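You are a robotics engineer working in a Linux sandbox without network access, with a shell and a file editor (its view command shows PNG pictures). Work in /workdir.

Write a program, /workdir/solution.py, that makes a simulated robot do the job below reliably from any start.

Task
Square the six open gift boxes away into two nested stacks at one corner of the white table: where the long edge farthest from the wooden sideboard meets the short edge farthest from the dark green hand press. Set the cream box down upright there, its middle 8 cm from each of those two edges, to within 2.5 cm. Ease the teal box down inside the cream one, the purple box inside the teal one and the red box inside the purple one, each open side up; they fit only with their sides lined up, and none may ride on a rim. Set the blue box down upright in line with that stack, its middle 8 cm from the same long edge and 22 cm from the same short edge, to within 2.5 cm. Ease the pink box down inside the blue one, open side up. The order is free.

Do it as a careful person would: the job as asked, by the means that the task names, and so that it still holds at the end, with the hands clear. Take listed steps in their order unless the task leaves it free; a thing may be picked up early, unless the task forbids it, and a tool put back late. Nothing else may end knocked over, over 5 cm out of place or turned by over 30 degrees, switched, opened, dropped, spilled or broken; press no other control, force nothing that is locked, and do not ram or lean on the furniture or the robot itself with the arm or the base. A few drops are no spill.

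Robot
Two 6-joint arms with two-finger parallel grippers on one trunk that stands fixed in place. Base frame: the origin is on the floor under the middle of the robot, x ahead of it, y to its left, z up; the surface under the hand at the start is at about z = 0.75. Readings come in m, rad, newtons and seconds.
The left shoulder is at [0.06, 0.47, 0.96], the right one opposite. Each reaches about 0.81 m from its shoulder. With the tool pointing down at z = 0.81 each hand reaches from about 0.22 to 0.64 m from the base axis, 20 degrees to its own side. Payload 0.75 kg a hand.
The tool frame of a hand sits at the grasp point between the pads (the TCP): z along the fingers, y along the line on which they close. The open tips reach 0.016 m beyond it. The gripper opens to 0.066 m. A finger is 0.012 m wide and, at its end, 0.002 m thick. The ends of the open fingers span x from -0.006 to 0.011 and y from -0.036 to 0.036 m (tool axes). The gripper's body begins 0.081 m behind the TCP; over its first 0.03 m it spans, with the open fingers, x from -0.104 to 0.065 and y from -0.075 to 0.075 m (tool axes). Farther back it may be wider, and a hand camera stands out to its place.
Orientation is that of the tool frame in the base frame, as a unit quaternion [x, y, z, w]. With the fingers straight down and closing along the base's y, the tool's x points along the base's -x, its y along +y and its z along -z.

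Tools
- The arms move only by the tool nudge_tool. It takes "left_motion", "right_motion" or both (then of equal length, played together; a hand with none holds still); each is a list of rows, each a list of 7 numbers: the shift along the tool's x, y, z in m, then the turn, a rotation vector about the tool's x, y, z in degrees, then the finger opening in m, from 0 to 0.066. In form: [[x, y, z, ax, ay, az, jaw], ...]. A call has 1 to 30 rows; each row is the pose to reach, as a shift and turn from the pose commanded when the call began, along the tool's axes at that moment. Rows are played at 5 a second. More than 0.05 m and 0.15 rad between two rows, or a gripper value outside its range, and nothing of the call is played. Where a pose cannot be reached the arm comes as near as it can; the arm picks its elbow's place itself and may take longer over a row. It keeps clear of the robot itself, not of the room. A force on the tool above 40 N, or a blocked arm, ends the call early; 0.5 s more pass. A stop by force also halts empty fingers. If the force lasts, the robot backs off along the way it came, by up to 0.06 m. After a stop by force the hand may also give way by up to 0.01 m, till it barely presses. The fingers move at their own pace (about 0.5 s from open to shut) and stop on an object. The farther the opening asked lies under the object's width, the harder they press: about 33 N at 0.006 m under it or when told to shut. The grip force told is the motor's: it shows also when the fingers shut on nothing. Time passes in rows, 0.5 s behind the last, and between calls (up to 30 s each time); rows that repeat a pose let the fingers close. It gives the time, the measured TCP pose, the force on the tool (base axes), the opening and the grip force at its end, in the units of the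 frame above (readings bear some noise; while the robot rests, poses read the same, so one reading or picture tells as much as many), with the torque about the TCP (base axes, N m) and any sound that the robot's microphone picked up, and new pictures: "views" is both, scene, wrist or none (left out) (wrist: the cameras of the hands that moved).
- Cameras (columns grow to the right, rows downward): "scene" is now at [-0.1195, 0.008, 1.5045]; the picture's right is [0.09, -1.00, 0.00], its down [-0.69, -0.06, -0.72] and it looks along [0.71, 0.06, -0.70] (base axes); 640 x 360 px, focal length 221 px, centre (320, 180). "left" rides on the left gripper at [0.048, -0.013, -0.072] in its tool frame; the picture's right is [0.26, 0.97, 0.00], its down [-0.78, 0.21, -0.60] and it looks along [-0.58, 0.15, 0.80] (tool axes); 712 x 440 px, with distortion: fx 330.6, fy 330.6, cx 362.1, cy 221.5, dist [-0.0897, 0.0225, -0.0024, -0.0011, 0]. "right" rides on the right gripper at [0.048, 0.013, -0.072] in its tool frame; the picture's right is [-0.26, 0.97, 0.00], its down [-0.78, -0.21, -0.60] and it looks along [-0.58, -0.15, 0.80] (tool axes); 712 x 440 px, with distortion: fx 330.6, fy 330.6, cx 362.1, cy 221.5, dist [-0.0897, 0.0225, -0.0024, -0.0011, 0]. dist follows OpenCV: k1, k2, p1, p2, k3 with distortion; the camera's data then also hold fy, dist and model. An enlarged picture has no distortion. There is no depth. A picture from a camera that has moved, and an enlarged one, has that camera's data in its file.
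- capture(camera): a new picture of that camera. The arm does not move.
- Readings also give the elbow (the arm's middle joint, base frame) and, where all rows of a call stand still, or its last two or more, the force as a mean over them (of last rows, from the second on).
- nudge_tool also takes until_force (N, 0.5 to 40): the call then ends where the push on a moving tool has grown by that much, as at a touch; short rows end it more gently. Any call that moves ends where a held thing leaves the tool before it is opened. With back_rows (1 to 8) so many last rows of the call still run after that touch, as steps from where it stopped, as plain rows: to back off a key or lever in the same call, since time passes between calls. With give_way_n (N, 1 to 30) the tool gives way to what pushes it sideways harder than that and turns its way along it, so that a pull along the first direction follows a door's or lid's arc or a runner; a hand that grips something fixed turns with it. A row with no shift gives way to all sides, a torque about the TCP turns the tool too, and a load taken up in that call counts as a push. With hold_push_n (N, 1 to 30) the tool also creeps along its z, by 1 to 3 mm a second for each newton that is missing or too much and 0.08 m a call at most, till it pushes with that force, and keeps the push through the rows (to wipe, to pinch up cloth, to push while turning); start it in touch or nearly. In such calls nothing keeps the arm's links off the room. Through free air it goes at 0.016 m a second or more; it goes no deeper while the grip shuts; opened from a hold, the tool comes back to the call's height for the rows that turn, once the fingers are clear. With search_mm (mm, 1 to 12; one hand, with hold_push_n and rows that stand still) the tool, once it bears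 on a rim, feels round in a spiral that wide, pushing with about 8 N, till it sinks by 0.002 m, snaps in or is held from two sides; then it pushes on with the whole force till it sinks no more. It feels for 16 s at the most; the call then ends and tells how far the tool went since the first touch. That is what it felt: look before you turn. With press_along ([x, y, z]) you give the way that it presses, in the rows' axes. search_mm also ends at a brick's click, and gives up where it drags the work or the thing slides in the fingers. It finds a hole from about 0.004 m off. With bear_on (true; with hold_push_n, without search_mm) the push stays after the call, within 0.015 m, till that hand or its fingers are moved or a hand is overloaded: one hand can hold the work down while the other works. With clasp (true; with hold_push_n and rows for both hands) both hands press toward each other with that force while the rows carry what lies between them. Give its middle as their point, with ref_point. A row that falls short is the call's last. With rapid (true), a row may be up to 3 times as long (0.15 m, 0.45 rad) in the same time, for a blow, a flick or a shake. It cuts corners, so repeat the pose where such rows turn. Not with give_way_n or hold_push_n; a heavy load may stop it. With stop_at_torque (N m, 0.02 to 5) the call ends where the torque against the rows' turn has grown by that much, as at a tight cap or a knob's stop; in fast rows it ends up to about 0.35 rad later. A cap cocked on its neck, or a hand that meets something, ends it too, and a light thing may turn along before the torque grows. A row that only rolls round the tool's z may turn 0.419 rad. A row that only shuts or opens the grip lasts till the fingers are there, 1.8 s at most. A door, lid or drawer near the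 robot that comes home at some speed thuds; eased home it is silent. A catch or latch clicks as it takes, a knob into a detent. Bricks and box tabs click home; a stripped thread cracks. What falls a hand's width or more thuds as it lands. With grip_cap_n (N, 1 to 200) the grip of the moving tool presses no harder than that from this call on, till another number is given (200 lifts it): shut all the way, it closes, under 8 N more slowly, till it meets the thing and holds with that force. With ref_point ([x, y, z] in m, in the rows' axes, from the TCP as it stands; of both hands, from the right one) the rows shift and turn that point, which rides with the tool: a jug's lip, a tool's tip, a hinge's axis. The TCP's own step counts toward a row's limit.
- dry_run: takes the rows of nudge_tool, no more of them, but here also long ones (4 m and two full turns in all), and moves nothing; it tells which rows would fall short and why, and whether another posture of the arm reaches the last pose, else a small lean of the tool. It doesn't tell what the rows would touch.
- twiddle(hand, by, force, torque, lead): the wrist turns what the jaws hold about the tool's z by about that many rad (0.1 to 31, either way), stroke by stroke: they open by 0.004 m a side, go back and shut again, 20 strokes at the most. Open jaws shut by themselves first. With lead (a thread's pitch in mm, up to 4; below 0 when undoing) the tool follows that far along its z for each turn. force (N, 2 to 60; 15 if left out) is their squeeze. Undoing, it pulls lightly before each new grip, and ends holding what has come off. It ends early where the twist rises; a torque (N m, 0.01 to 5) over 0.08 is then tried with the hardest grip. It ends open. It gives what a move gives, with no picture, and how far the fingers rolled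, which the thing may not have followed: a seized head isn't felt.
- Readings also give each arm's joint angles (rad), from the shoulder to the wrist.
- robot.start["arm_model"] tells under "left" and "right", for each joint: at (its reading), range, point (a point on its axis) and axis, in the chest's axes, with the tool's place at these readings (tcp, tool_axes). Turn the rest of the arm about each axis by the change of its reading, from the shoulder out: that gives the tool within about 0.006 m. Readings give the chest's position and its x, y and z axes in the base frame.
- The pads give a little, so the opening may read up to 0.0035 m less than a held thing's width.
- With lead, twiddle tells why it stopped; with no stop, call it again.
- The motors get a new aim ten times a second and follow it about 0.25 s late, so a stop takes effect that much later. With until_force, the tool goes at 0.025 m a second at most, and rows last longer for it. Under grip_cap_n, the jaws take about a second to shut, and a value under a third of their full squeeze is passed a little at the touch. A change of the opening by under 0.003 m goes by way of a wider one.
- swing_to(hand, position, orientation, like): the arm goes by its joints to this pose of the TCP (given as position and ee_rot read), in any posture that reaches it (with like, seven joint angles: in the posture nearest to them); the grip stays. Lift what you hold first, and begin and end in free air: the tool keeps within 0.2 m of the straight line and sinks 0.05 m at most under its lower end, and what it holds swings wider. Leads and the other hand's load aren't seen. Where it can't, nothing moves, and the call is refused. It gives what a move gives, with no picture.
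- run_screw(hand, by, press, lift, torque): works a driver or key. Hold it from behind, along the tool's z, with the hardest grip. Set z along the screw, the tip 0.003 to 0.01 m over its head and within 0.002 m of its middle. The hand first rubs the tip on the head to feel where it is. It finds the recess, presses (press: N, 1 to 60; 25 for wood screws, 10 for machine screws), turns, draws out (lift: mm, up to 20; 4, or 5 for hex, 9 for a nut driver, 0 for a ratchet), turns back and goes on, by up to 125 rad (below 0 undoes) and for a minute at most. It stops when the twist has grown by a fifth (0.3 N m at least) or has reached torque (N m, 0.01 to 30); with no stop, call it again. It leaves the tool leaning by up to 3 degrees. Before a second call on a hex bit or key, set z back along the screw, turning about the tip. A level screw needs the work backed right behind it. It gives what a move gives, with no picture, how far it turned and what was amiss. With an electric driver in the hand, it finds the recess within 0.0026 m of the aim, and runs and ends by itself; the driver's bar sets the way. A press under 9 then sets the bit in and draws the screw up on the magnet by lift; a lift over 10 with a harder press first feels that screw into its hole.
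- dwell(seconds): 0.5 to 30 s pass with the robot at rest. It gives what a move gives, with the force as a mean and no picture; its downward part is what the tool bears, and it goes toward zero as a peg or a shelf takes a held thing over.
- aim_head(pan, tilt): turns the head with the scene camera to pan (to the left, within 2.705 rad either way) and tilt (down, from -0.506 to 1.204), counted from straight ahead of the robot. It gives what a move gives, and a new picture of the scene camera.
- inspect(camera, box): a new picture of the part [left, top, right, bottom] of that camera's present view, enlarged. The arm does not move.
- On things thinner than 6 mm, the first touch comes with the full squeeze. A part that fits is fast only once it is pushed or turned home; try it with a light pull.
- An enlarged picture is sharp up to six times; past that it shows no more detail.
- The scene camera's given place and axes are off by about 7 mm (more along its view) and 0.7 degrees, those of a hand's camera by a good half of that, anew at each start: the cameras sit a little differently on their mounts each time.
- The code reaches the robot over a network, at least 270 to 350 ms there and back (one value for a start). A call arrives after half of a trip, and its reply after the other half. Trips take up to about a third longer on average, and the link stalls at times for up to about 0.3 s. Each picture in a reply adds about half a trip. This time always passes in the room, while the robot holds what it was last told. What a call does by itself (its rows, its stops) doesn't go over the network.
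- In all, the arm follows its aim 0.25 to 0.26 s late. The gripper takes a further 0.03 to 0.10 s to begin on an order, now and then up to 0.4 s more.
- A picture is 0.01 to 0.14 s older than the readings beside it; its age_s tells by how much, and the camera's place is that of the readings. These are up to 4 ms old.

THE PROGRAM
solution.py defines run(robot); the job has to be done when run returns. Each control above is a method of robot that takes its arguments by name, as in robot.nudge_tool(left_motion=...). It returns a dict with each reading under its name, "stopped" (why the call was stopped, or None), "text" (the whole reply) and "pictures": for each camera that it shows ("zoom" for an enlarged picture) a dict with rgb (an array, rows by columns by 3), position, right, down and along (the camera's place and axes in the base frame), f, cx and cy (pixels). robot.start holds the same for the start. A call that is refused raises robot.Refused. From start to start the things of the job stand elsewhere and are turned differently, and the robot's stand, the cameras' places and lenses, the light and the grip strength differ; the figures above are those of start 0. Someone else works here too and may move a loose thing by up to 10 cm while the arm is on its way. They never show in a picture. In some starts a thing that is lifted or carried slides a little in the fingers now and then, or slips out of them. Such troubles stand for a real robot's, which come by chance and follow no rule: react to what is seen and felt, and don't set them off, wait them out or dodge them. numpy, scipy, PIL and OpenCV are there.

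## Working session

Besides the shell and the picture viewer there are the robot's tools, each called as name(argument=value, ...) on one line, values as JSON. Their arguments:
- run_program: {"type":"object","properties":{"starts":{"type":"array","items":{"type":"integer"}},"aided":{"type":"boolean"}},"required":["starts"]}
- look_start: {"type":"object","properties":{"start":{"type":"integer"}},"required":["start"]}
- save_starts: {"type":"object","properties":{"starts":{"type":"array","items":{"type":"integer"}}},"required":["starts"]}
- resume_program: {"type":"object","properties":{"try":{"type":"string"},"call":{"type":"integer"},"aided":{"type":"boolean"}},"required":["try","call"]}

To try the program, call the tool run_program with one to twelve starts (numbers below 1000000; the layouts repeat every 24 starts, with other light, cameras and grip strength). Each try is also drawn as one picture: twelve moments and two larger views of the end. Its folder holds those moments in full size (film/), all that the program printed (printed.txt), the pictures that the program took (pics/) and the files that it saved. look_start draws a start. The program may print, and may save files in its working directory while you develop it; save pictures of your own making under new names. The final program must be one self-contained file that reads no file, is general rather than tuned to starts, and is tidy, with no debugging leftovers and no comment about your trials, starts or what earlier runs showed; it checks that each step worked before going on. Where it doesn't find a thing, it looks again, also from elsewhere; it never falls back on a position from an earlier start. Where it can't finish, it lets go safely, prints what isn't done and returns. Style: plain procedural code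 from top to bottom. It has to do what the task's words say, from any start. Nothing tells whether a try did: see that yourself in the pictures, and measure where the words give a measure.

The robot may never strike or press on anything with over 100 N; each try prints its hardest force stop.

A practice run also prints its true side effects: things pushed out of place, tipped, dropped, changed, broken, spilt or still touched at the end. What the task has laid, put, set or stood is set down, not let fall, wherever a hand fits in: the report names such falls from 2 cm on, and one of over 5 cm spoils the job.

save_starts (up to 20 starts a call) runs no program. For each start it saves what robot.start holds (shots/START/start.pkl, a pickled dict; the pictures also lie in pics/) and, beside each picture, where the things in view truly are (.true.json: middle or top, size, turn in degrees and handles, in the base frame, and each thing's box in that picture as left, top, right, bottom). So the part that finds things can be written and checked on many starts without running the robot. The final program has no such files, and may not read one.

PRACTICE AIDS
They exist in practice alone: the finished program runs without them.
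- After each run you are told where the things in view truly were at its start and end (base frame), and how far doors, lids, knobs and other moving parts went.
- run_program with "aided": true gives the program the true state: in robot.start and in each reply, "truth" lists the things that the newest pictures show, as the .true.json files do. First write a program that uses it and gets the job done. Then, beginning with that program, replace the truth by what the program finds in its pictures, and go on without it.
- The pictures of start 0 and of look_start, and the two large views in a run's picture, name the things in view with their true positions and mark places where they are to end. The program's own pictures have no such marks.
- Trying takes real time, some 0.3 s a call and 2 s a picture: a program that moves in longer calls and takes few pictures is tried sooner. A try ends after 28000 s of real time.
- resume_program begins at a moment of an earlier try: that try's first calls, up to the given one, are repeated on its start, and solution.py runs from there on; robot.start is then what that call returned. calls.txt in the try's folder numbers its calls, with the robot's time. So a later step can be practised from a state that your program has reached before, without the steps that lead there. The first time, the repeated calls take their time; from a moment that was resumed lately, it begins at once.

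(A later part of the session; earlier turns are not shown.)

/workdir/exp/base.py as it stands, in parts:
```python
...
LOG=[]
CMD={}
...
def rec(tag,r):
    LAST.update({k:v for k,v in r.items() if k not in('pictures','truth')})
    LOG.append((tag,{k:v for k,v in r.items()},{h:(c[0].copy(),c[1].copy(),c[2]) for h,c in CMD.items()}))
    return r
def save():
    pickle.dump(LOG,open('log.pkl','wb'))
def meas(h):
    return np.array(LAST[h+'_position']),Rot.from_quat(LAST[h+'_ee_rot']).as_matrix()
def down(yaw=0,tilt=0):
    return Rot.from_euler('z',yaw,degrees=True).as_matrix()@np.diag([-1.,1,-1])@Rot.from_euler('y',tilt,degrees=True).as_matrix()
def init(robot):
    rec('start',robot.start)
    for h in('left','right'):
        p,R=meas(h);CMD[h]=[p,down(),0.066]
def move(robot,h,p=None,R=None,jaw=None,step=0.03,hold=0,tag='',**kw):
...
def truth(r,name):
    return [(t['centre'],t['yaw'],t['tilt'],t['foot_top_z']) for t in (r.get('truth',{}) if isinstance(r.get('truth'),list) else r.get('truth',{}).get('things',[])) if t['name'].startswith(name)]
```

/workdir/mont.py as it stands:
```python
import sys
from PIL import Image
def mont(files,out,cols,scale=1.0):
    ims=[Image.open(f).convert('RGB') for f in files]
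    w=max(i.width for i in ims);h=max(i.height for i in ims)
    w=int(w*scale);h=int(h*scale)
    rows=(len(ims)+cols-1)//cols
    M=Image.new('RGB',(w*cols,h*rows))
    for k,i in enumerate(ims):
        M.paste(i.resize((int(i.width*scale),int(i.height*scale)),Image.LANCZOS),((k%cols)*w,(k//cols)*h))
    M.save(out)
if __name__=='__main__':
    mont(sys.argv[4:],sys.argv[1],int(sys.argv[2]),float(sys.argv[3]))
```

```bash
cd /workdir; cat exp/base.py > solution.py; cat >> solution.py <<'E'
def goto(robot,h,p,R,jaw=None,tag='',**kw):
    move(robot,h,p,R,jaw,tag=tag)
    e=np.array(p)-meas(h)[0]
    return move(robot,h,CMD[h][0]+e,R,jaw,tag=tag,**kw)
def sz(robot,x,y,z,half=0.12):
    c=LOG[3][1]['pictures']['scene'];d=np.array([x,y,z])-c['position']
    u=c['cx']+c['f']*d@c['right']/(d@c['along']);v=c['cy']+c['f']*d@c['down']/(d@c['along'])
    return rec('sz',robot.inspect(camera='scene',box=[int(u-53),int(v-30),int(u+53),int(v+30)]))
def run(robot):
    init(robot)
    try:
        move(robot,'right',[0.25,-0.35,1.05],tag='park')
        move(robot,'left',[0.25,0.42,1.05],tag='park')
        r=rec('head',robot.aim_head(pan=0.05,tilt=0.88))
        sz(robot,0.5,0.05,0.77)
        move(robot,'left',[0.502,0.15,0.88],down(-90),jaw=0.066,tag='above',views='wrist')
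        move(robot,'left',[0.502,0.15,0.83],down(-90),jaw=0.02,tag='above',views='wrist')
        r=rec('zoom',robot.inspect(camera='left',box=[560,50,712,144]))
        r=goto(robot,'left',[0.502,0.15,0.803],down(-90),tag='grip',views='wrist')
        r=move(robot,'left',jaw=0.0,tag='shut',views='wrist',hold=3);print(truth(r,'wide'))
        r=move(robot,'left',CMD['left'][0]+[0,0,0.09],tag='lift',views='wrist');print(truth(r,'wide'))
        sz(robot,0.5,0.05,0.8)
        r=move(robot,'left',[0.42,0.02,0.89],tag='carry',views='wrist');print(truth(r,'wide'))
        r=goto(robot,'left',[0.38,0.02,0.862],down(-90),tag='carry',views='wrist');print(truth(r,'wide'))
        sz(robot,0.43,0.02,0.8)
        r=move(robot,'left',CMD['left'][0]+[0,0,0.03],down(-90,-15),tag='lean',views='wrist');print(truth(r,'wide'))
        r=move(robot,'left',[0.42,0.15,0.89],down(-90),tag='carry');
        r=goto(robot,'left',[0.45,0.15,0.804],down(-90),tag='down',views='wrist');print(truth(r,'wide'))
        r=move(robot,'left',jaw=0.02,tag='open',views='wrist',hold=2);print(truth(r,'wide'))
        move(robot,'left',CMD['left'][0]+[0,0,0.09],jaw=0.066,tag='lift',views='wrist')
        move(robot,'left',[0.40,0.02,0.87],down(-90),tag='cream',views='wrist')
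        move(robot,'left',[0.376,0.02,0.83],down(-90),jaw=0.02,tag='cream',views='wrist')
        r=rec('zoom',robot.inspect(camera='left',box=[500,20,712,151]))
    finally:
        save()
E
```

```text
(no output)
```

run_program(starts=[0], aided=true)

```text
start 0: the program ran to its end; ended at 42 s after 25 calls; force stops 0; side effects: none; picture: runs/005_start0/film.png
truly, at the start (base frame, m): large gift box middle [0.428, 0.02, 0.771], turned 0.0 degrees; table front strip top [0.46, -0.75, 0.75], turned -90.0 degrees; wide gift box middle [0.55, 0.15, 0.773], turned -90.0 degrees; spare box top [0.428, 0.02, 0.754], turned 0.0 degrees; tall gift box middle [0.577, 0.027, 0.778], turned -68.0 degrees; stock box top [0.55, 0.15, 0.754], turned -90.0 degrees; small gift box middle [0.405, -0.147, 0.768], turned 137.0 degrees; stock box top [0.577, 0.027, 0.754], turned -68.0 degrees; medium gift box middle [0.686, 0.177, 0.773], turned 98.0 degrees; small gift box middle [0.538, -0.112, 0.768], turned -9.0 degrees; resin pendant middle [0.663, -0.126, 0.752], turned -110.0 degrees; resin pendant middle [0.663, -0.196, 0.752], turned -60.0 degrees; resin pendant middle [0.673, -0.161, 0.752], turned -85.0 degrees
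truly, at the end (base frame, m): large gift box middle [0.427, 0.021, 0.771], turned 0.0 degrees; table front strip top [0.46, -0.75, 0.75], turned -90.0 degrees; wide gift box middle [0.499, 0.147, 0.773], turned -90.0 degrees; spare box top [0.427, 0.021, 0.754], turned 0.0 degrees; tall gift box middle [0.577, 0.027, 0.778], turned -68.0 degrees; stock box top [0.499, 0.147, 0.754], turned -90.0 degrees; small gift box middle [0.405, -0.147, 0.768], turned 137.0 degrees; medium gift box middle [0.686, 0.177, 0.773], turned 98.0 degrees; small gift box middle [0.538, -0.112, 0.768], turned -9.0 degrees; resin pendant middle [0.673, -0.161, 0.752], turned -85.0 degrees; resin pendant middle [0.663, -0.196, 0.752], turned -60.0 degrees; uv lamp tray middle [0.788, 0.01, 0.768], slid to 0.0 (shut 0.0, open 0.095); metal bangle middle [0.675, -0.29, 0.753], turned -90.0 degrees; uv resin lamp middle [0.81, 0.01, 0.79], turned -90.0 degrees
truly, parts that move: uv lamp start key slides from 0 (shut) to 2 (open) mm: -0 at the start, -0 to -0 on the way, -0 at the end; uv lamp tray slides from 0 (shut) to 95 (open) mm: 0 at the start, 0 to 0 on the way, 0 at the end
.3, 15.3, -2.4] w 0.0659 0.1 None
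6 above left t 13.2 cmd [0.502 0.15  0.83 ] err mm [0.8 0.8 4.3] deg [0.16 0.   0.08] F [5.1, -1.7, 5.6] w 0.0205 0.0 None
8 grip left t 15.2 cmd [0.502 0.15  0.803] err mm [0.7 0.5 5.2] deg [ 0.08 -0.08  0.08] F [5.2, -3.6, 5.6] w 0.0205 0.1 None
9 grip left t 16.3 cmd [0.5013 0.1495 0.7978] err mm [1.1 1.  4.8] deg [ 0.08 -0.08  0.08] F [4.0, -1.0, 3.7] w 0.0205 0.0 None
10 shut left t 18.4 cmd [0.5013 0.1495 0.7978] err mm [0.7 0.8 3.2] deg [0.08 0.08 0.08] F [-4.6, 2.8, 5.9] w 0.0019 33.6 None
[([0.55, 0.15, 0.773], -90.0, 0, [0.75, 0.797])]
11 lift left t 20.1 cmd [0.5013 0.1495 0.8878] err mm [ -4.8   4.  -25.2] deg [1.78 2.75 0.16] F [-2.8, 2.3, -8.4] w 0.0022 33.1 None
[([0.542, 0.153, 0.831], -90.0, 3, [0.805, 0.856])]
13 carry left t 23.0 cmd [0.42 0.02 0.89] err mm [-0.5  2.6 -1.1] deg [ 0.65  0.49 -0.16] F [-20.3, 25.4, -4.7] w 0.0019 33.1 None
[([0.465, 0.021, 0.858], -91.0, 2, [0.832, 0.883])]
14 carry left t 24.4 cmd [0.38  0.02  0.862] err mm [ -0.9   3.2 -16.6] deg [ 1.94  1.3  -0.  ] F [17.7, -23.7, -2.2] w 0.0019 33.1 None
15 carry left t 25.6 cmd [0.3809 0.0168 0.8786] err mm [ -3.2   6.3 -23.5] deg [ 2.51  1.7  -0.16] F [-2.2, 4.8, -7.5] w 0.0019 33.2 None
[([0.422, 0.022, 0.823], -91.0, 3, [0.797, 0.85])]
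17 lean left t 27.9 cmd [0.3809 0.0168 0.9086] err mm [ -3.    1.3 -19. ] deg [2.5  1.17 0.17] F [16.0, -19.8, -1.8] w 0.0019 32.7 None
[([0.425, 0.01, 0.86], -90.0, 14, [0.824, 0.897])]
18 carry left t 30.1 cmd [0.42 0.15 0.89] err mm [ -2.9  -0.3 -14.5] deg [ 0.97  1.62 -0.16] F [11.8, -11.6, -4.5] w 0.0019 33.2 None
19 down left t 31.7 cmd [0.45  0.15  0.804] err mm [-4.7  1.8  1.8] deg [ 0.57  0.73 -0.16] F [-15.5, 10.8, 3.3] w 0.0019 34.0 None
20 down left t 32.8 cmd [0.4547 0.1482 0.8022] err mm [-3.5  0.7  2.6] deg [ 0.32  0.32 -0.  ] F [-16.2, 12.1, 3.3] w 0.0019 33.4 None
[([0.499, 0.148, 0.775], -90.0, 1, [0.75, 0.8])]
21 open left t 35.1 cmd [0.4547 0.1482 0.8022] err mm [-3.2  0.7  2.6] deg [ 0.16  0.32 -0.  ] F [-0.6, 0.9, -1.0] w 0.02 0.1 None
[([0.499, 0.147, 0.773], -90.0, 0, [0.75, 0.797])]
22 lift left t 36.8 cmd [0.4547 0.1482 0.8922] err mm [ -4.9   2.9 -19.1] deg [ 1.78  2.11 -0.  ] F [-3.0, 1.2, -7.7] w 0.0659 0.0 None
23 cream left t 38.9 cmd [0.4  0.02 0.87] err mm [-0.3  3.8 -0.5] deg [ 0.57  0.4  -0.08] F [-17.4, 22.3, -2.4] w 0.0659 0.0 None
24 cream left t 40.8 cmd [0.376 0.02  0.83 ] err mm [ -0.6   4.5 -10.5] deg [ 1.38  1.05 -0.08] F [13.0, -15.4, -0.2] w 0.02 0.2 None
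```

```bash
cd /workdir; P=runs/005_start0/pics; ls $P/*.png | tr '\n' ' '; F=($(ls $P/*.png | tail -n +5)); python3 mont.py v/a.png 2 1 ${F[0]} ${F[3]} ${F[5]} ${F[9]} ${F[10]} ${F[11]} ${F[16]} ${F[18]}
```

```text
runs/005_start0/pics/000_left.png runs/005_start0/pics/000_right.png runs/005_start0/pics/000_scene.png runs/005_start0/pics/004_scene.png runs/005_start0/pics/005_zoom.png runs/005_start0/pics/006_left.png runs/005_start0/pics/007_left.png runs/005_start0/pics/009_zoom.png runs/005_start0/pics/011_left.png runs/005_start0/pics/012_left.png runs/005_start0/pics/014_left.png runs/005_start0/pics/015_zoom.png runs/005_start0/pics/016_left.png runs/005_start0/pics/019_left.png runs/005_start0/pics/020_zoom.png runs/005_start0/pics/021_left.png runs/005_start0/pics/025_left.png runs/005_start0/pics/026_left.png runs/005_start0/pics/028_left.png runs/005_start0/pics/029_left.png runs/005_start0/pics/030_left.png runs/005_start0/pics/032_zoom.png 
```

View /workdir/v/a.png

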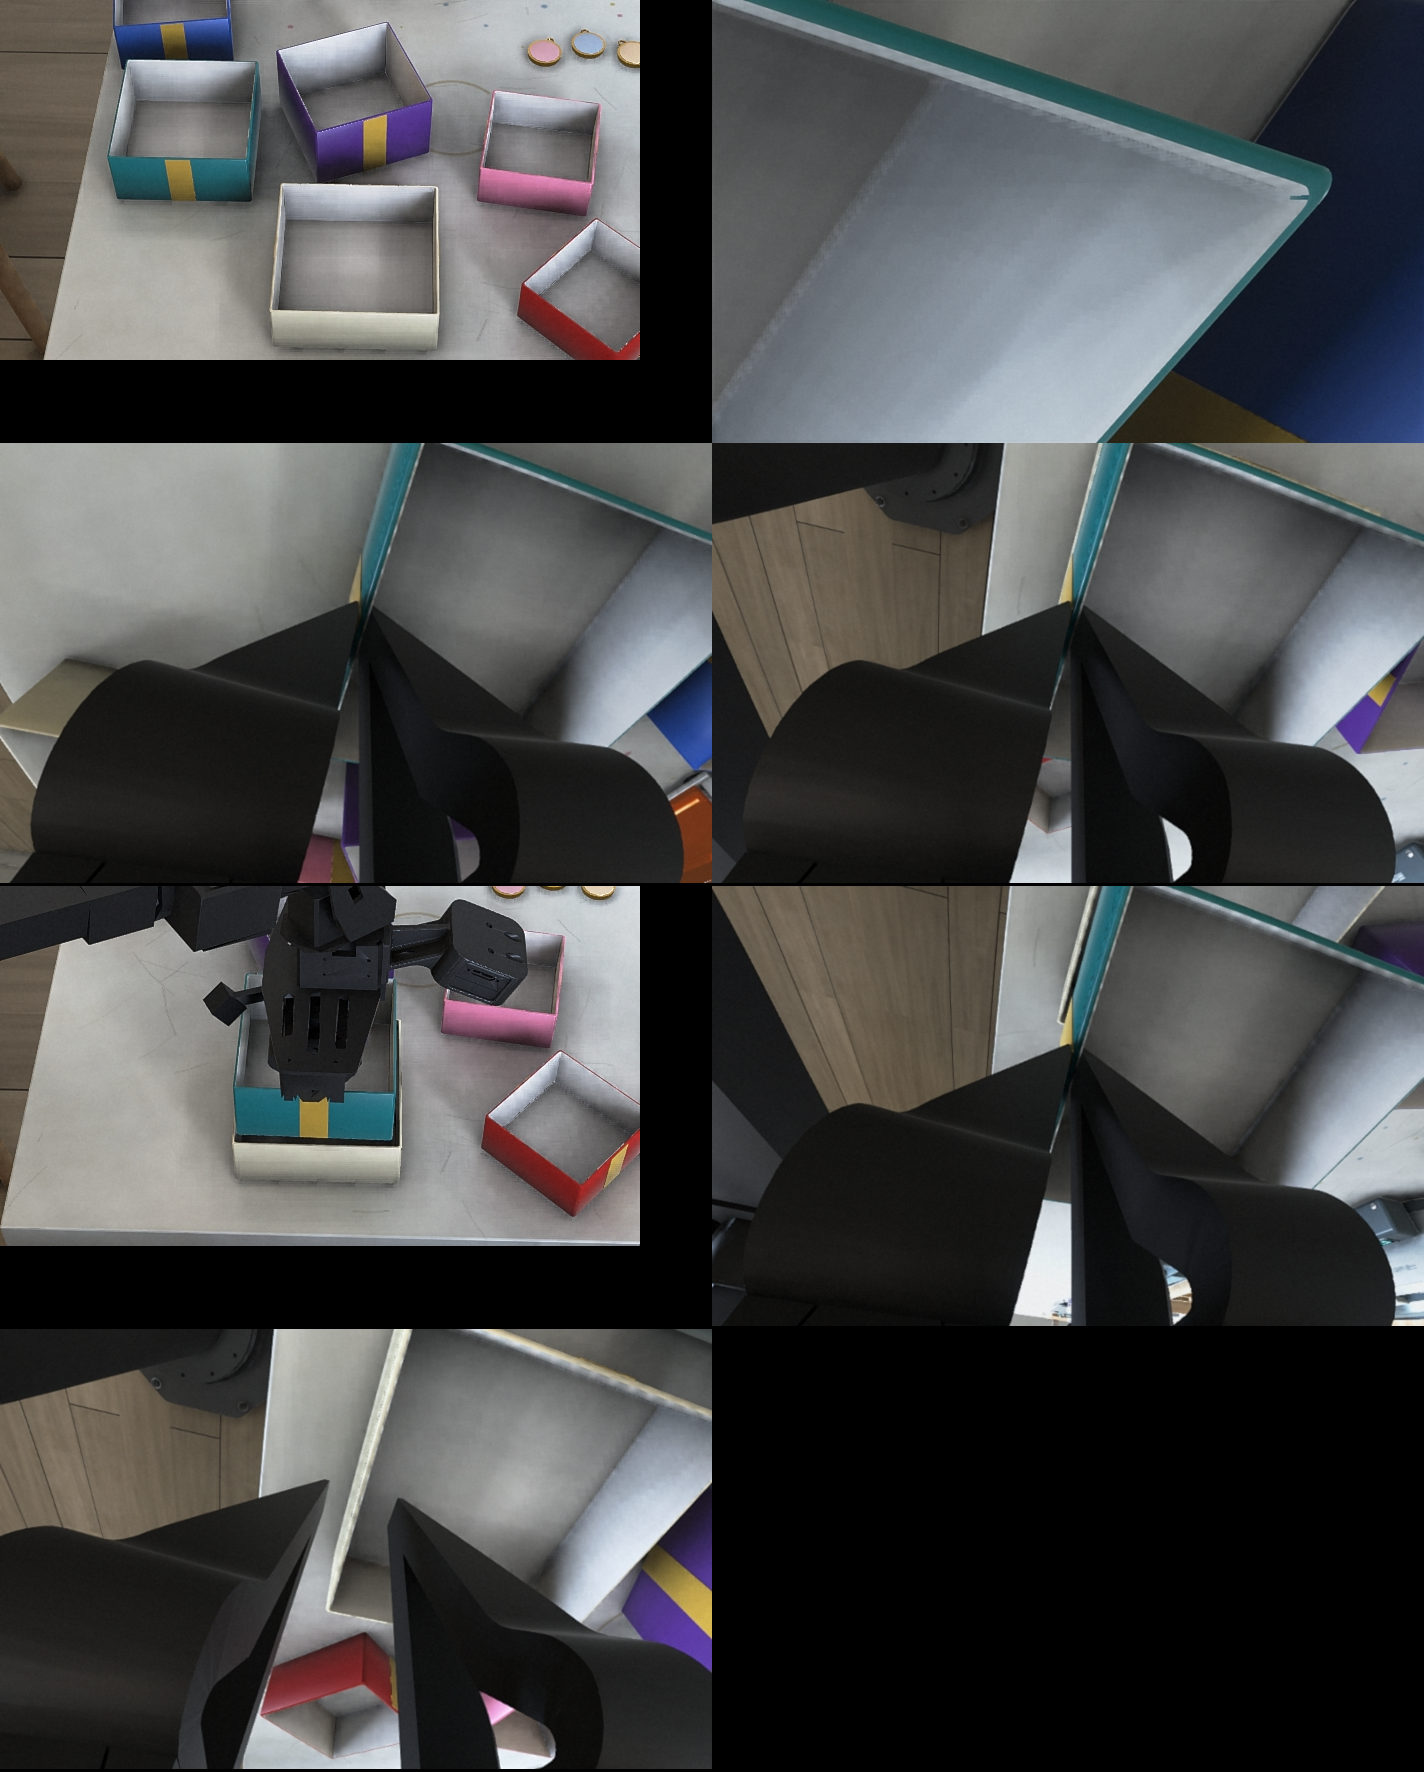

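```bash
cd /workdir; cat > exp/akin.py <<'E'
SIDE={'left':-1.0,'right':1.0}
UP,CRANK,FORE,HANDL=0.30585,0.196,0.3,0.1997
def rz(a):
    c,s=np.cos(a),np.sin(a);return np.array([[c,-s,0],[s,c,0],[0,0,1.]])
def ry(a):
    c,s=np.cos(a),np.sin(a);return np.array([[c,0,s],[0,1.,0],[-s,0,c]])
def sh(h): return np.array([0.06,-0.47*SIDE[h],0.96])
def fk(h,q):
    g=SIDE[h];A=rz(g*q[0]);B=A@ry(q[1]+q[2]);R=B@rz(g*q[3])@ry(q[4])@rz(g*q[5])
    return sh(h)+UP*(A@ry(q[1]+CRANK))[:,2]+FORE*B[:,2]+HANDL*R[:,2],R
def ik(h,p,R):
    g=SIDE[h];w=p-HANDL*R[:,2]-sh(h);d=np.linalg.norm(w)
    c=(d*d-UP**2-FORE**2)/(2*UP*FORE)
    if abs(c)>1:return None
    b=np.arccos(c);a=np.arctan2(np.hypot(w[0],w[1]),w[2])-np.arctan2(FORE*np.sin(b),UP+FORE*c)
    hd=np.arctan2(w[1],w[0]);M=(rz(hd)@ry(a+b)).T@R
    return np.array([g*hd,a-CRANK,b+CRANK,g*np.arctan2(M[1,2],M[0,2]),np.arccos(M[2,2]),g*np.arctan2(M[2,1],-M[2,0])])
JJ=[0,1,3,4,5,6]
E
cat exp/base.py exp/akin.py > /tmp/t.py; cat >> /tmp/t.py <<'E'
L=pickle.load(open('runs/005_start0/log.pkl','rb'))
for h in SIDE:
  E=[]
  for tag,r,c in L:
    if h+'_position' in r:
        q=np.array(r[h+'_joint angles'])[JJ];p,R=fk(h,q);E.append(np.r_[p-r[h+'_position'],Rot.from_matrix(R.T@Rot.from_quat(r[h+'_ee_rot']).as_matrix()).as_rotvec(),ik(h,p,R)-q])
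  print(np.mean(E,0)*1e3,np.std(E,0)*1e3)
E
python3 /tmp/t.py
cat exp/base.py exp/akin.py > solution.py; cat >> solution.py <<'E'
def swing(robot,h,p,R):
    r=robot.swing_to(hand=h,position=list(map(float,p)),orientation=list(map(float,Rot.from_matrix(R).as_quat())))
    CMD[h]=[np.array(p,float),R,CMD[h][2]];rec('swing',r);print(r['time'],r['stopped'],meas(h)[0]-p)
def proj(c,P):
    d=np.array(P)-c['position'];z=d@c['along'];x=d@c['right']/z;y=d@c['down']/z
    if 'dist' in c:
        k=c['dist'];r2=x*x+y*y;s=1+k[0]*r2+k[1]*r2*r2;x*=s;y*=s
    return c['cx']+c['f']*x,c['cy']+c['f']*y,z
def zoom(robot,name,c,P,half,tag):
    u,v,z=proj(c,P);H,W=c['rgb'].shape[:2];a=max(W/12,c['f']*half/z);b=a*H/W
    return rec(tag,robot.inspect(camera=name,box=[int(max(0,u-a)),int(max(0,v-b)),int(min(W,u+a)),int(min(H,v+b))]))
def run(robot):
    init(robot)
    rng=np.random.default_rng(int(robot.start['left_position'][0]*1e4))
    try:
        swing(robot,'right',[0.33,-0.38,1.0],down(80))
        swing(robot,'left',[0.30,0.52,1.0],down(-80))
        r=rec('head',robot.aim_head(pan=0.05,tilt=0.88));sc=r['pictures']['scene']
        T={t['name']:t for t in r['truth']}
        zoom(robot,'scene',sc,[0.44,0.03,0.77],0.45,'over')
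        zoom(robot,'scene',sc,T['large gift box']['centre'],0.1,'near')
        for h in SIDE:
            c=rec('cap',robot.capture(camera=h))['pictures'][h]
            zoom(robot,h,c,[0.42,0.08,0.77],0.26,'over_'+h)
            zoom(robot,h,c,T['large gift box']['centre'],0.1,'near_'+h)
        for h in ('left','right'):
            name='wide gift box' if h=='left' else 'small gift box'
            t=T[name];cen=np.array(t['centre']);g=SIDE[h]
            yaw=(t['yaw']+45)%90-45+90*g
            R=down(yaw);top=0.75+t['size'][2]
            p=np.r_[cen[:2],top]+g*R[:,1]*t['size'][0]/2
            if ik(h,p+[0,0,0.1],R) is not None:
                move(robot,h,p+[0,0,0.12],R,views='wrist',tag='w1')
                move(robot,h,p+[0,0,0.055],R,jaw=0.02,views='wrist',tag='w2')
                move(robot,h,p+[0,0,0.15],R,jaw=0.066,tag='up')
            for k in range(5):
                while True:
                    p=np.array([rng.uniform(0.27,0.62),-g*rng.uniform(-0.02,0.3),rng.uniform(0.91,0.96)])
                    R=down(-g*rng.uniform(-130,40)*1.0,rng.uniform(-30,30)*(k%2))
                    q=ik(h,p,R)
                    if q is not None and q[2]>0.6 and q[4]>0.4 and abs(q[5])<2.8 and abs(q[3])<1.3:break
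                move(robot,h,p,R,tag='go',hold=1)
                for j in range(6):
                    dq=rng.uniform(-1,1,6)*[0.03,0.05,0.05,0.08,0.05,0.05]
                    move(robot,h,*fk(h,q+dq),tag='j',step=0.012,hold=1)
            move(robot,h,CMD[h][0]*[1,1,0]+[0,0,1.0],tag='up')
            move(robot,h,[0.3,-0.45*g,1.0],down(80*g),tag='park')
    finally:
        save()
        print('done')
E
sed -i 's/^    print(len(LOG)-1,tag.*/    if r["stopped"]: print(tag,r["stopped"])/' solution.py
```

```text
[-0.1721 -0.0942  0.0435  0.1846 -0.9652 -1.0263 -0.      0.     -0.     -0.     -0.     -0.    ] [0.2461 0.2533 0.4046 1.1977 0.9524 1.1988 0.     0.     0.     0.     0.     0.    ]
[ 0.119  -0.1826  0.102  -0.3558 -0.6802  0.9048  0.     -0.      0.      0.      0.     -0.    ] [0.2371 0.1976 0.278  0.9317 1.1971 1.0436 0.     0.     0.     0.     0.     0.    ]
```

run_program(starts=[1,2,3,4,5,6,7,8], aided=true)

```text
start 1: the program ran to its end; ended at 161 s after 91 calls; force stops 0; side effects: none; picture: runs/006_start1/film.png
truly, at the start (base frame, m): large gift box middle [0.36, -0.03, 0.771], turned -90.0 degrees; table front strip top [0.41, -0.75, 0.75], turned -90.0 degrees; wide gift box middle [0.495, 0.172, 0.773], turned 152.0 degrees; spare box top [0.36, -0.03, 0.754], turned -90.0 degrees; tall gift box middle [0.533, -0.001, 0.778], turned -167.0 degrees; stock box top [0.495, 0.172, 0.754], turned 152.0 degrees; small gift box middle [0.324, -0.242, 0.768], turned 39.0 degrees; medium gift box middle [0.634, 0.174, 0.773], turned 174.0 degrees; small gift box middle [0.52, -0.137, 0.768], turned 120.0 degrees; stock box top [0.634, 0.174, 0.754], turned 174.0 degrees; resin pendant middle [0.613,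 -0.196, 0.752], turned -60.0 degrees; resin pendant middle [0.613, -0.126, 0.752], turned -110.0 degrees; resin pendant middle [0.623, -0.161, 0.752], turned -85.0 degrees; metal bangle middle [0.625, -0.29, 0.753], turned -90.0 degrees
truly, at the end (base frame, m): large gift box middle [0.36, -0.03, 0.771], turned -90.0 degrees; table front strip top [0.41, -0.75, 0.75], turned -90.0 degrees; wide gift box middle [0.495, 0.172, 0.773], turned 152.0 degrees; spare box top [0.36, -0.03, 0.754], turned -90.0 degrees; tall gift box middle [0.533, -0.001, 0.778], turned -167.0 degrees; stock box top [0.495, 0.172, 0.754], turned 152.0 degrees; small gift box middle [0.324, -0.242, 0.768], turned 39.0 degrees; medium gift box middle [0.634, 0.174, 0.773], turned 174.0 degrees; small gift box middle [0.52, -0.137, 0.768], turned 120.0 degrees; stock box top [0.634, 0.174, 0.754], turned 174.0 degrees; white triangle scoop middle [0.6, -0.577, 0.77], turned 116.0 degrees; finger ring middle [0.634, -0.441, 0.76], turned -50.0 degrees; finger ring middle [0.633, -0.41, 0.76], turned -90.0 degrees; ring dish middle [0.635, -0.425, 0.762], turned -90.0 degrees; metal bangle middle [0.625, -0.29, 0.753], turned -90.0 degrees
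truly, parts that move: uv lamp start key slides from 0 (shut) to 2 (open) mm: -0 at the start, -0 to -0 on the way, -0 at the end; uv lamp tray slides from 0 (shut) to 95 (open) mm: 0 at the start, 0 to 0 on the way, 0 at the end; cleaner lid turns from 0 (shut) to 102 (open) degrees: -0 at the start, -0 to -0 on the way, -0 at the end
2.3 None [ 0.0006  0.0008 -0.0067]
5.2 None [ 0.001  -0.0009 -0.0054]
done

start 2: the program ran to its end; ended at 165 s after 91 calls; force stops 0; side effects: none; picture: runs/006_start2/film.png
truly, at the start (base frame, m): large gift box middle [0.381, 0.084, 0.771], turned 99.0 degrees; table front strip top [0.46, -0.65, 0.75], turned -90.0 degrees; wide gift box middle [0.54, 0.254, 0.773], turned 0.0 degrees; spare box top [0.381, 0.084, 0.754], turned 99.0 degrees; tall gift box middle [0.555, 0.09, 0.778], turned -102.0 degrees; stock box top [0.54, 0.254, 0.754], turned 0.0 degrees; small gift box middle [0.382, -0.131, 0.768], turned 124.0 degrees; stock box top [0.555, 0.09, 0.754], turned -102.0 degrees; medium gift box middle [0.663, 0.261, 0.773], turned 80.0 degrees; small gift box middle [0.568, -0.113, 0.768], turned -66.0 degrees; stock box top [0.663, 0.261, 0.754], turned 80.0 degrees
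truly, at the end (base frame, m): large gift box middle [0.381, 0.084, 0.771], turned 99.0 degrees; wide gift box middle [0.54, 0.254, 0.773], turned 0.0 degrees; spare box top [0.381, 0.084, 0.754], turned 99.0 degrees; tall gift box middle [0.555, 0.09, 0.778], turned -102.0 degrees; stock box top [0.54, 0.254, 0.754], turned 0.0 degrees; small gift box middle [0.382, -0.131, 0.768], turned 124.0 degrees; stock box top [0.555, 0.09, 0.754], turned -102.0 degrees; medium gift box middle [0.663, 0.261, 0.773], turned 80.0 degrees; small gift box middle [0.568, -0.113, 0.768], turned -66.0 degrees; stock box top [0.663, 0.261, 0.754], turned 80.0 degrees; white triangle scoop middle [0.65, -0.477, 0.77], turned 116.0 degrees
truly, parts that move: uv lamp start key slides from 0 (shut) to 2 (open) mm: -0 at the start, -0 to -0 on the way, -0 at the end; uv lamp tray slides from 0 (shut) to 95 (open) mm: 0 at the start, 0 to 0 on the way, 0 at the end
2.5 None [ 0.0002  0.0007 -0.0079]
5.2 None [ 0.0009 -0.0007 -0.0057]
done

start 3: the program ran to its end; ended at 153 s after 91 calls; force stops 0; side effects: none; picture: runs/006_start3/film.png
truly, at the start (base frame, m): large gift box middle [0.371, -0.006, 0.771], turned -120.0 degrees; table front strip top [0.41, -0.75, 0.75], turned -90.0 degrees; wide gift box middle [0.5, 0.15, 0.773], turned -90.0 degrees; spare box top [0.371, -0.006, 0.754], turned -120.0 degrees; tall gift box middle [0.51, 0.01, 0.778], turned -90.0 degrees; stock box top [0.5, 0.15, 0.754], turned -90.0 degrees; small gift box middle [0.388, -0.17, 0.768], turned 76.0 degrees; stock box top [0.51, 0.01, 0.754], turned -90.0 degrees; medium gift box middle [0.627, 0.072, 0.773], turned -159.0 degrees; small gift box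 middle [0.511, -0.128, 0.768], turned -161.0 degrees; stock box top [0.627, 0.072, 0.754], turned -159.0 degrees; resin pendant middle [0.613, -0.126, 0.752], turned -110.0 degrees; resin pendant middle [0.613, -0.196, 0.752], turned -60.0 degrees; resin pendant middle [0.623, -0.161, 0.752], turned -85.0 degrees; metal bangle middle [0.625, -0.29, 0.753], turned -90.0 degrees
truly, at the end (base frame, m): large gift box middle [0.371, -0.006, 0.771], turned -120.0 degrees; table front strip top [0.41, -0.75, 0.75], turned -90.0 degrees; wide gift box middle [0.5, 0.15, 0.773], turned -90.0 degrees; spare box top [0.371, -0.006, 0.754], turned -120.0 degrees; tall gift box middle [0.51, 0.01, 0.778], turned -90.0 degrees; stock box top [0.5, 0.15, 0.754], turned -90.0 degrees; small gift box middle [0.388, -0.17, 0.768], turned 76.0 degrees; medium gift box middle [0.627, 0.072, 0.773], turned -159.0 degrees; small gift box middle [0.511, -0.128, 0.768], turned -161.0 degrees; stock box top [0.627, 0.072, 0.754], turned -159.0 degrees; white triangle scoop middle [0.6, -0.577, 0.77], turned 116.0 degrees; finger ring middle [0.634, -0.441, 0.76], turned -50.0 degrees; finger ring middle [0.633, -0.41, 0.76], turned -90.0 degrees; ring dish middle [0.635, -0.425, 0.762], turned -90.0 degrees; metal bangle middle [0.625, -0.29, 0.753], turned -90.0 degrees
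truly, parts that move: uv lamp start key slides from 0 (shut) to 2 (open) mm: -0 at the start, -0 to -0 on the way, -0 at the end; uv lamp tray slides from 0 (shut) to 95 (open) mm: 0 at the start, 0 to 0 on the way, 0 at the end; cleaner lid turns from 0 (shut) to 102 (open) degrees: -0 at the start, -0 to -0 on the way, -0 at the end
2.3 None [ 0.0003  0.0012 -0.0073]
5.3 None [ 0.0009 -0.0009 -0.0052]
done

start 4: the program ran to its end; ended at 144 s after 91 calls; force stops 0; side effects: none; picture: runs/006_start4/film.png
truly, at the start (base frame, m): large gift box middle [0.341, 0.043, 0.771], turned 86.0 degrees; table front strip top [0.41, -0.7, 0.75], turned -90.0 degrees; wide gift box middle [0.491, 0.237, 0.773], turned 167.0 degrees; spare box top [0.341, 0.043, 0.754], turned 86.0 degrees; tall gift box middle [0.494, 0.093, 0.778], turned 142.0 degrees; stock box top [0.491, 0.237, 0.754], turned 167.0 degrees; small gift box middle [0.382, -0.187, 0.768], turned -177.0 degrees; stock box top [0.494, 0.093, 0.754], turned 142.0 degrees; medium gift box middle [0.695, 0.215, 0.773], turned 98.0 degrees; small gift box middle [0.513, -0.109, 0.768], turned -83.0 degrees; stock box top [0.695, 0.215, 0.754], turned 98.0 degrees; resin pendant middle [0.613, -0.076, 0.752], turned -110.0 degrees; resin pendant middle [0.613, -0.145, 0.752], turned -60.0 degrees; resin pendant middle [0.623, -0.111, 0.752], turned -85.0 degrees; metal bangle middle [0.625, -0.24, 0.753], turned -90.0 degrees; uv lamp start key middle [0.73, 0.02, 0.829], slid to -0.0 (shut 0.0, open 0.002)
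truly, at the end (base frame, m): large gift box middle [0.341, 0.043, 0.771], turned 86.0 degrees; table front strip top [0.41, -0.7, 0.75], turned -90.0 degrees; wide gift box middle [0.491, 0.237, 0.773], turned 167.0 degrees; spare box top [0.341, 0.043, 0.754], turned 86.0 degrees; tall gift box middle [0.494, 0.093, 0.778], turned 142.0 degrees; stock box top [0.491, 0.237, 0.754], turned 167.0 degrees; small gift box middle [0.382, -0.187, 0.768], turned -177.0 degrees; stock box top [0.494, 0.093, 0.754], turned 142.0 degrees; medium gift box middle [0.695, 0.215, 0.773], turned 98.0 degrees; small gift box middle [0.513, -0.109, 0.768], turned -83.0 degrees; white triangle scoop middle [0.6, -0.527, 0.77], turned 116.0 degrees; finger ring middle [0.634, -0.391, 0.76], turned -50.0 degrees; ring dish middle [0.635, -0.375, 0.762], turned -90.0 degrees; near bead board middle [0.643, -0.621, 0.757], turned -90.0 degrees
truly, parts that move: uv lamp start key slides from 0 (shut) to 2 (open) mm: -0 at the start, -0 to -0 on the way, -0 at the end; uv lamp tray slides from 0 (shut) to 95 (open) mm: 0 at the start, 0 to 0 on the way, 0 at the end; cleaner lid turns from 0 (shut) to 102 (open) degrees: -0 at the start, -0 to -0 on the way, -0 at the end
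2.4 None [ 0.0005  0.0014 -0.0073]
5.0 None [ 0.0006 -0.0012 -0.0058]
done

start 5: the program ran to its end; ended at 161 s after 91 calls; force stops 0; side effects: none; picture: runs/006_start5/film.png
truly, at the start (base frame, m): large gift box middle [0.325, 0.012, 0.771], turned -90.0 degrees; table front strip top [0.41, -0.7, 0.75], turned -90.0 degrees; wide gift box middle [0.521, 0.197, 0.773], turned -143.0 degrees; spare box top [0.325, 0.012, 0.754], turned -90.0 degrees; tall gift box middle [0.516, 0.055, 0.778], turned 173.0 degrees; stock box top [0.521, 0.197, 0.754], turned -143.0 degrees; small gift box middle [0.338, -0.141, 0.768], turned -91.0 degrees; stock box top [0.516, 0.055, 0.754], turned 173.0 degrees; medium gift box middle [0.71, 0.222, 0.773], turned 158.0 degrees; small gift box middle [0.466, -0.104, 0.768], turned 115.0 degrees; stock box top [0.71, 0.222, 0.754], turned 158.0 degrees; resin pendant middle [0.613, -0.076, 0.752], turned -110.0 degrees; resin pendant middle [0.613, -0.146, 0.752], turned -60.0 degrees; resin pendant middle [0.623, -0.111, 0.752], turned -85.0 degrees; metal bangle middle [0.625, -0.24, 0.753], turned -90.0 degrees; uv lamp start key middle [0.73, 0.02, 0.829], slid to -0.0 (shut 0.0, open 0.002)
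truly, at the end (base frame, m): large gift box middle [0.325, 0.012, 0.771], turned -90.0 degrees; table front strip top [0.41, -0.7, 0.75], turned -90.0 degrees; wide gift box middle [0.521, 0.197, 0.773], turned -143.0 degrees; spare box top [0.325, 0.012, 0.754], turned -90.0 degrees; tall gift box middle [0.516, 0.055, 0.778], turned 173.0 degrees; stock box top [0.521, 0.197, 0.754], turned -143.0 degrees; small gift box middle [0.338, -0.141, 0.768], turned -91.0 degrees; stock box top [0.516, 0.055, 0.754], turned 173.0 degrees; medium gift box middle [0.71, 0.222, 0.773], turned 158.0 degrees; small gift box middle [0.466, -0.104, 0.768], turned 115.0 degrees; stock box top [0.71, 0.222, 0.754], turned 158.0 degrees; white triangle scoop middle [0.6, -0.527, 0.77], turned 116.0 degrees; finger ring middle [0.634, -0.391, 0.76], turned -50.0 degrees; ring dish middle [0.635, -0.375, 0.762], turned -90.0 degrees; near bead board middle [0.643, -0.621, 0.757], turned -90.0 degrees
truly, parts that move: uv lamp start key slides from 0 (shut) to 2 (open) mm: -0 at the start, -0 to -0 on the way, -0 at the end; uv lamp tray slides from 0 (shut) to 95 (open) mm: 0 at the start, 0 to 0 on the way, 0 at the end
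2.4 None [ 0.0005  0.0012 -0.0072]
5.2 None [ 0.0003 -0.0005 -0.0048]
done

start 6: the program ran to its end; ended at 148 s after 88 calls; force stops 0; side effects: none; picture: runs/006_start6/film.png
truly, at the start (base frame, m): large gift box middle [0.341, 0.11, 0.771], turned -90.0 degrees; table front strip top [0.41, -0.7, 0.75], turned -90.0 degrees; wide gift box middle [0.498, 0.238, 0.773], turned -179.0 degrees; spare box top [0.341, 0.11, 0.754], turned -90.0 degrees; tall gift box middle [0.502, 0.088, 0.778], turned 88.0 degrees; stock box top [0.498, 0.238, 0.754], turned -179.0 degrees; small gift box middle [0.402, -0.112, 0.768], turned -173.0 degrees; stock box top [0.502, 0.088, 0.754], turned 88.0 degrees; medium gift box middle [0.629, 0.143, 0.773], turned -102.0 degrees; small gift box middle [0.523, -0.06, 0.768], turned -40.0 degrees; stock box top [0.629, 0.143, 0.754], turned -102.0 degrees
truly, at the end (base frame, m): large gift box middle [0.341, 0.11, 0.771], turned -90.0 degrees; table front strip top [0.41, -0.7, 0.75], turned -90.0 degrees; wide gift box middle [0.498, 0.238, 0.773], turned -179.0 degrees; spare box top [0.341, 0.11, 0.754], turned -90.0 degrees; tall gift box middle [0.502, 0.088, 0.778], turned 88.0 degrees; stock box top [0.498, 0.238, 0.754], turned -179.0 degrees; small gift box middle [0.402, -0.112, 0.768], turned -173.0 degrees; stock box top [0.502, 0.088, 0.754], turned 88.0 degrees; medium gift box middle [0.629, 0.143, 0.773], turned -102.0 degrees; small gift box middle [0.523, -0.06, 0.768], turned -40.0 degrees; stock box top [0.629, 0.143, 0.754], turned -102.0 degrees; white triangle scoop middle [0.6, -0.527, 0.77], turned 116.0 degrees; ring dish middle [0.635, -0.375, 0.762],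 turned -90.0 degrees; near bead board middle [0.643, -0.621, 0.757], turned -90.0 degrees
truly, parts that move: uv lamp start key slides from 0 (shut) to 2 (open) mm: -0 at the start, -0 to -0 on the way, -0 at the end; uv lamp tray slides from 0 (shut) to 95 (open) mm: 0 at the start, 0 to 0 on the way, 0 at the end
2.5 None [ 0.0003  0.0016 -0.007 ]
5.2 None [ 0.0006 -0.001  -0.0044]
done

start 7: the program ran to its end; ended at 160 s after 88 calls; force stops 0; side effects: none; picture: runs/006_start7/film.png
truly, at the start (base frame, m): large gift box middle [0.42, 0.155, 0.771], turned 103.0 degrees; wide gift box middle [0.542, 0.289, 0.773], turned 0.0 degrees; spare box top [0.42, 0.155, 0.754], turned 103.0 degrees; tall gift box middle [0.579, 0.124, 0.778], turned 10.0 degrees; stock box top [0.542, 0.289, 0.754], turned 0.0 degrees; small gift box middle [0.413, -0.097, 0.768], turned 64.0 degrees; medium gift box middle [0.68, 0.283, 0.773], turned 70.0 degrees; small gift box middle [0.562, -0.027, 0.768], turned 101.0 degrees; stock box top [0.68, 0.283, 0.754], turned 70.0 degrees; resin pendant middle [0.663, -0.026, 0.752], turned -110.0 degrees; resin pendant middle [0.663, -0.096, 0.752], turned -60.0 degrees; resin pendant middle [0.673, -0.061, 0.752], turned -85.0 degrees; metal bangle middle [0.675, -0.19, 0.753], turned -90.0 degrees
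truly, at the end (base frame, m): large gift box middle [0.42, 0.155, 0.771], turned 103.0 degrees; table front strip top [0.46, -0.65, 0.75], turned -90.0 degrees; wide gift box middle [0.542, 0.289, 0.773], turned 0.0 degrees; spare box top [0.42, 0.155, 0.754], turned 103.0 degrees; tall gift box middle [0.579, 0.124, 0.778], turned 10.0 degrees; stock box top [0.542, 0.289, 0.754], turned 0.0 degrees; small gift box middle [0.413, -0.097, 0.768], turned 64.0 degrees; medium gift box middle [0.68, 0.283, 0.773], turned 70.0 degrees; small gift box middle [0.562, -0.027, 0.768], turned 101.0 degrees; stock box top [0.68, 0.283, 0.754], turned 70.0 degrees; white triangle scoop middle [0.65, -0.477, 0.77], turned 116.0 degrees
truly, parts that move: uv lamp start key slides from 0 (shut) to 2 (open) mm: -0 at the start, -0 to -0 on the way, -0 at the end; uv lamp tray slides from 0 (shut) to 95 (open) mm: 0 at the start, 0 to 0 on the way, 0 at the end
2.5 None [ 0.0011  0.0005 -0.0071]
5.1 None [ 0.0008 -0.0007 -0.0052]
done

start 8: the program ran to its end; ended at 164 s after 91 calls; force stops 0; side effects: none; picture: runs/006_start8/film.png
truly, at the start (base frame, m): large gift box middle [0.295, 0.019, 0.771], turned 55.0 degrees; table front strip top [0.36, -0.75, 0.75], turned -90.0 degrees; wide gift box middle [0.484, 0.166, 0.773], turned -138.0 degrees; spare box top [0.295, 0.019, 0.754], turned 55.0 degrees; tall gift box middle [0.471, 0.013, 0.778], turned 8.0 degrees; stock box top [0.484, 0.166, 0.754], turned -138.0 degrees; small gift box middle [0.274, -0.164, 0.768], turned -50.0 degrees; stock box top [0.471, 0.013, 0.754], turned 8.0 degrees; medium gift box middle [0.684, 0.158, 0.773], turned -157.0 degrees; small gift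 box middle [0.461, -0.111, 0.768], turned 173.0 degrees; stock box top [0.684, 0.158, 0.754], turned -157.0 degrees; resin pendant middle [0.563, -0.126, 0.752], turned -110.0 degrees; resin pendant middle [0.563, -0.195, 0.752], turned -60.0 degrees; resin pendant middle [0.573, -0.161, 0.752], turned -85.0 degrees; uv lamp start key middle [0.68, -0.03, 0.829], slid to -0.0 (shut 0.0, open 0.002)
truly, at the end (base frame, m): large gift box middle [0.295, 0.019, 0.771], turned 55.0 degrees; table front strip top [0.36, -0.75, 0.75], turned -90.0 degrees; wide gift box middle [0.484, 0.166, 0.773], turned -138.0 degrees; spare box top [0.295, 0.019, 0.754], turned 55.0 degrees; tall gift box middle [0.471, 0.013, 0.778], turned 8.0 degrees; stock box top [0.484, 0.166, 0.754], turned -138.0 degrees; small gift box middle [0.274, -0.164, 0.768], turned -50.0 degrees; stock box top [0.471, 0.013, 0.754], turned 8.0 degrees; medium gift box middle [0.684, 0.158, 0.773], turned -157.0 degrees; small gift box middle [0.461, -0.111, 0.768], turned 173.0 degrees; stock box top [0.684, 0.158, 0.754], turned -157.0 degrees; white triangle scoop middle [0.55, -0.577, 0.77], turned 116.0 degrees; finger ring middle [0.584, -0.441, 0.76], turned -50.0 degrees; finger ring middle [0.583, -0.41, 0.76], turned -90.0 degrees; ring dish middle [0.585, -0.425, 0.762], turned -90.0 degrees; metal bangle middle [0.575, -0.29, 0.753], turned -90.0 degrees
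truly, parts that move: uv lamp start key slides from 0 (shut) to 2 (open) mm: -0 at the start, -0 to -0 on the way, -0 at the end; uv lamp tray slides from 0 (shut) to 95 (open) mm: 0 at the start, 0 to 0 on the way, 0 at the end
2.5 None [ 0.0007  0.0015 -0.0072]
5.2 None [ 0.0011 -0.0007 -0.0051]
done
```

```bash
cd /workdir; ls runs/006_start1/pics/*.png | xargs -n1 basename | tr '\n' ' '; A=($(ls runs/006_start2/pics/*.png | tail -n +5)); B=($(ls runs/006_start7/pics/*.png | tail -n +5)); python3 mont.py v/a.png 2 1 ${A[0]} ${A[1]} ${A[5]} ${A[6]} ${A[7]} ${B[7]} ${B[3]} ${B[4]}
```

```text
000_left.png 000_right.png 000_scene.png 004_scene.png 005_zoom.png 006_zoom.png 007_left.png 008_zoom.png 009_zoom.png 010_right.png 011_zoom.png 012_zoom.png 013_left.png 015_left.png 066_right.png 067_right.png 
```

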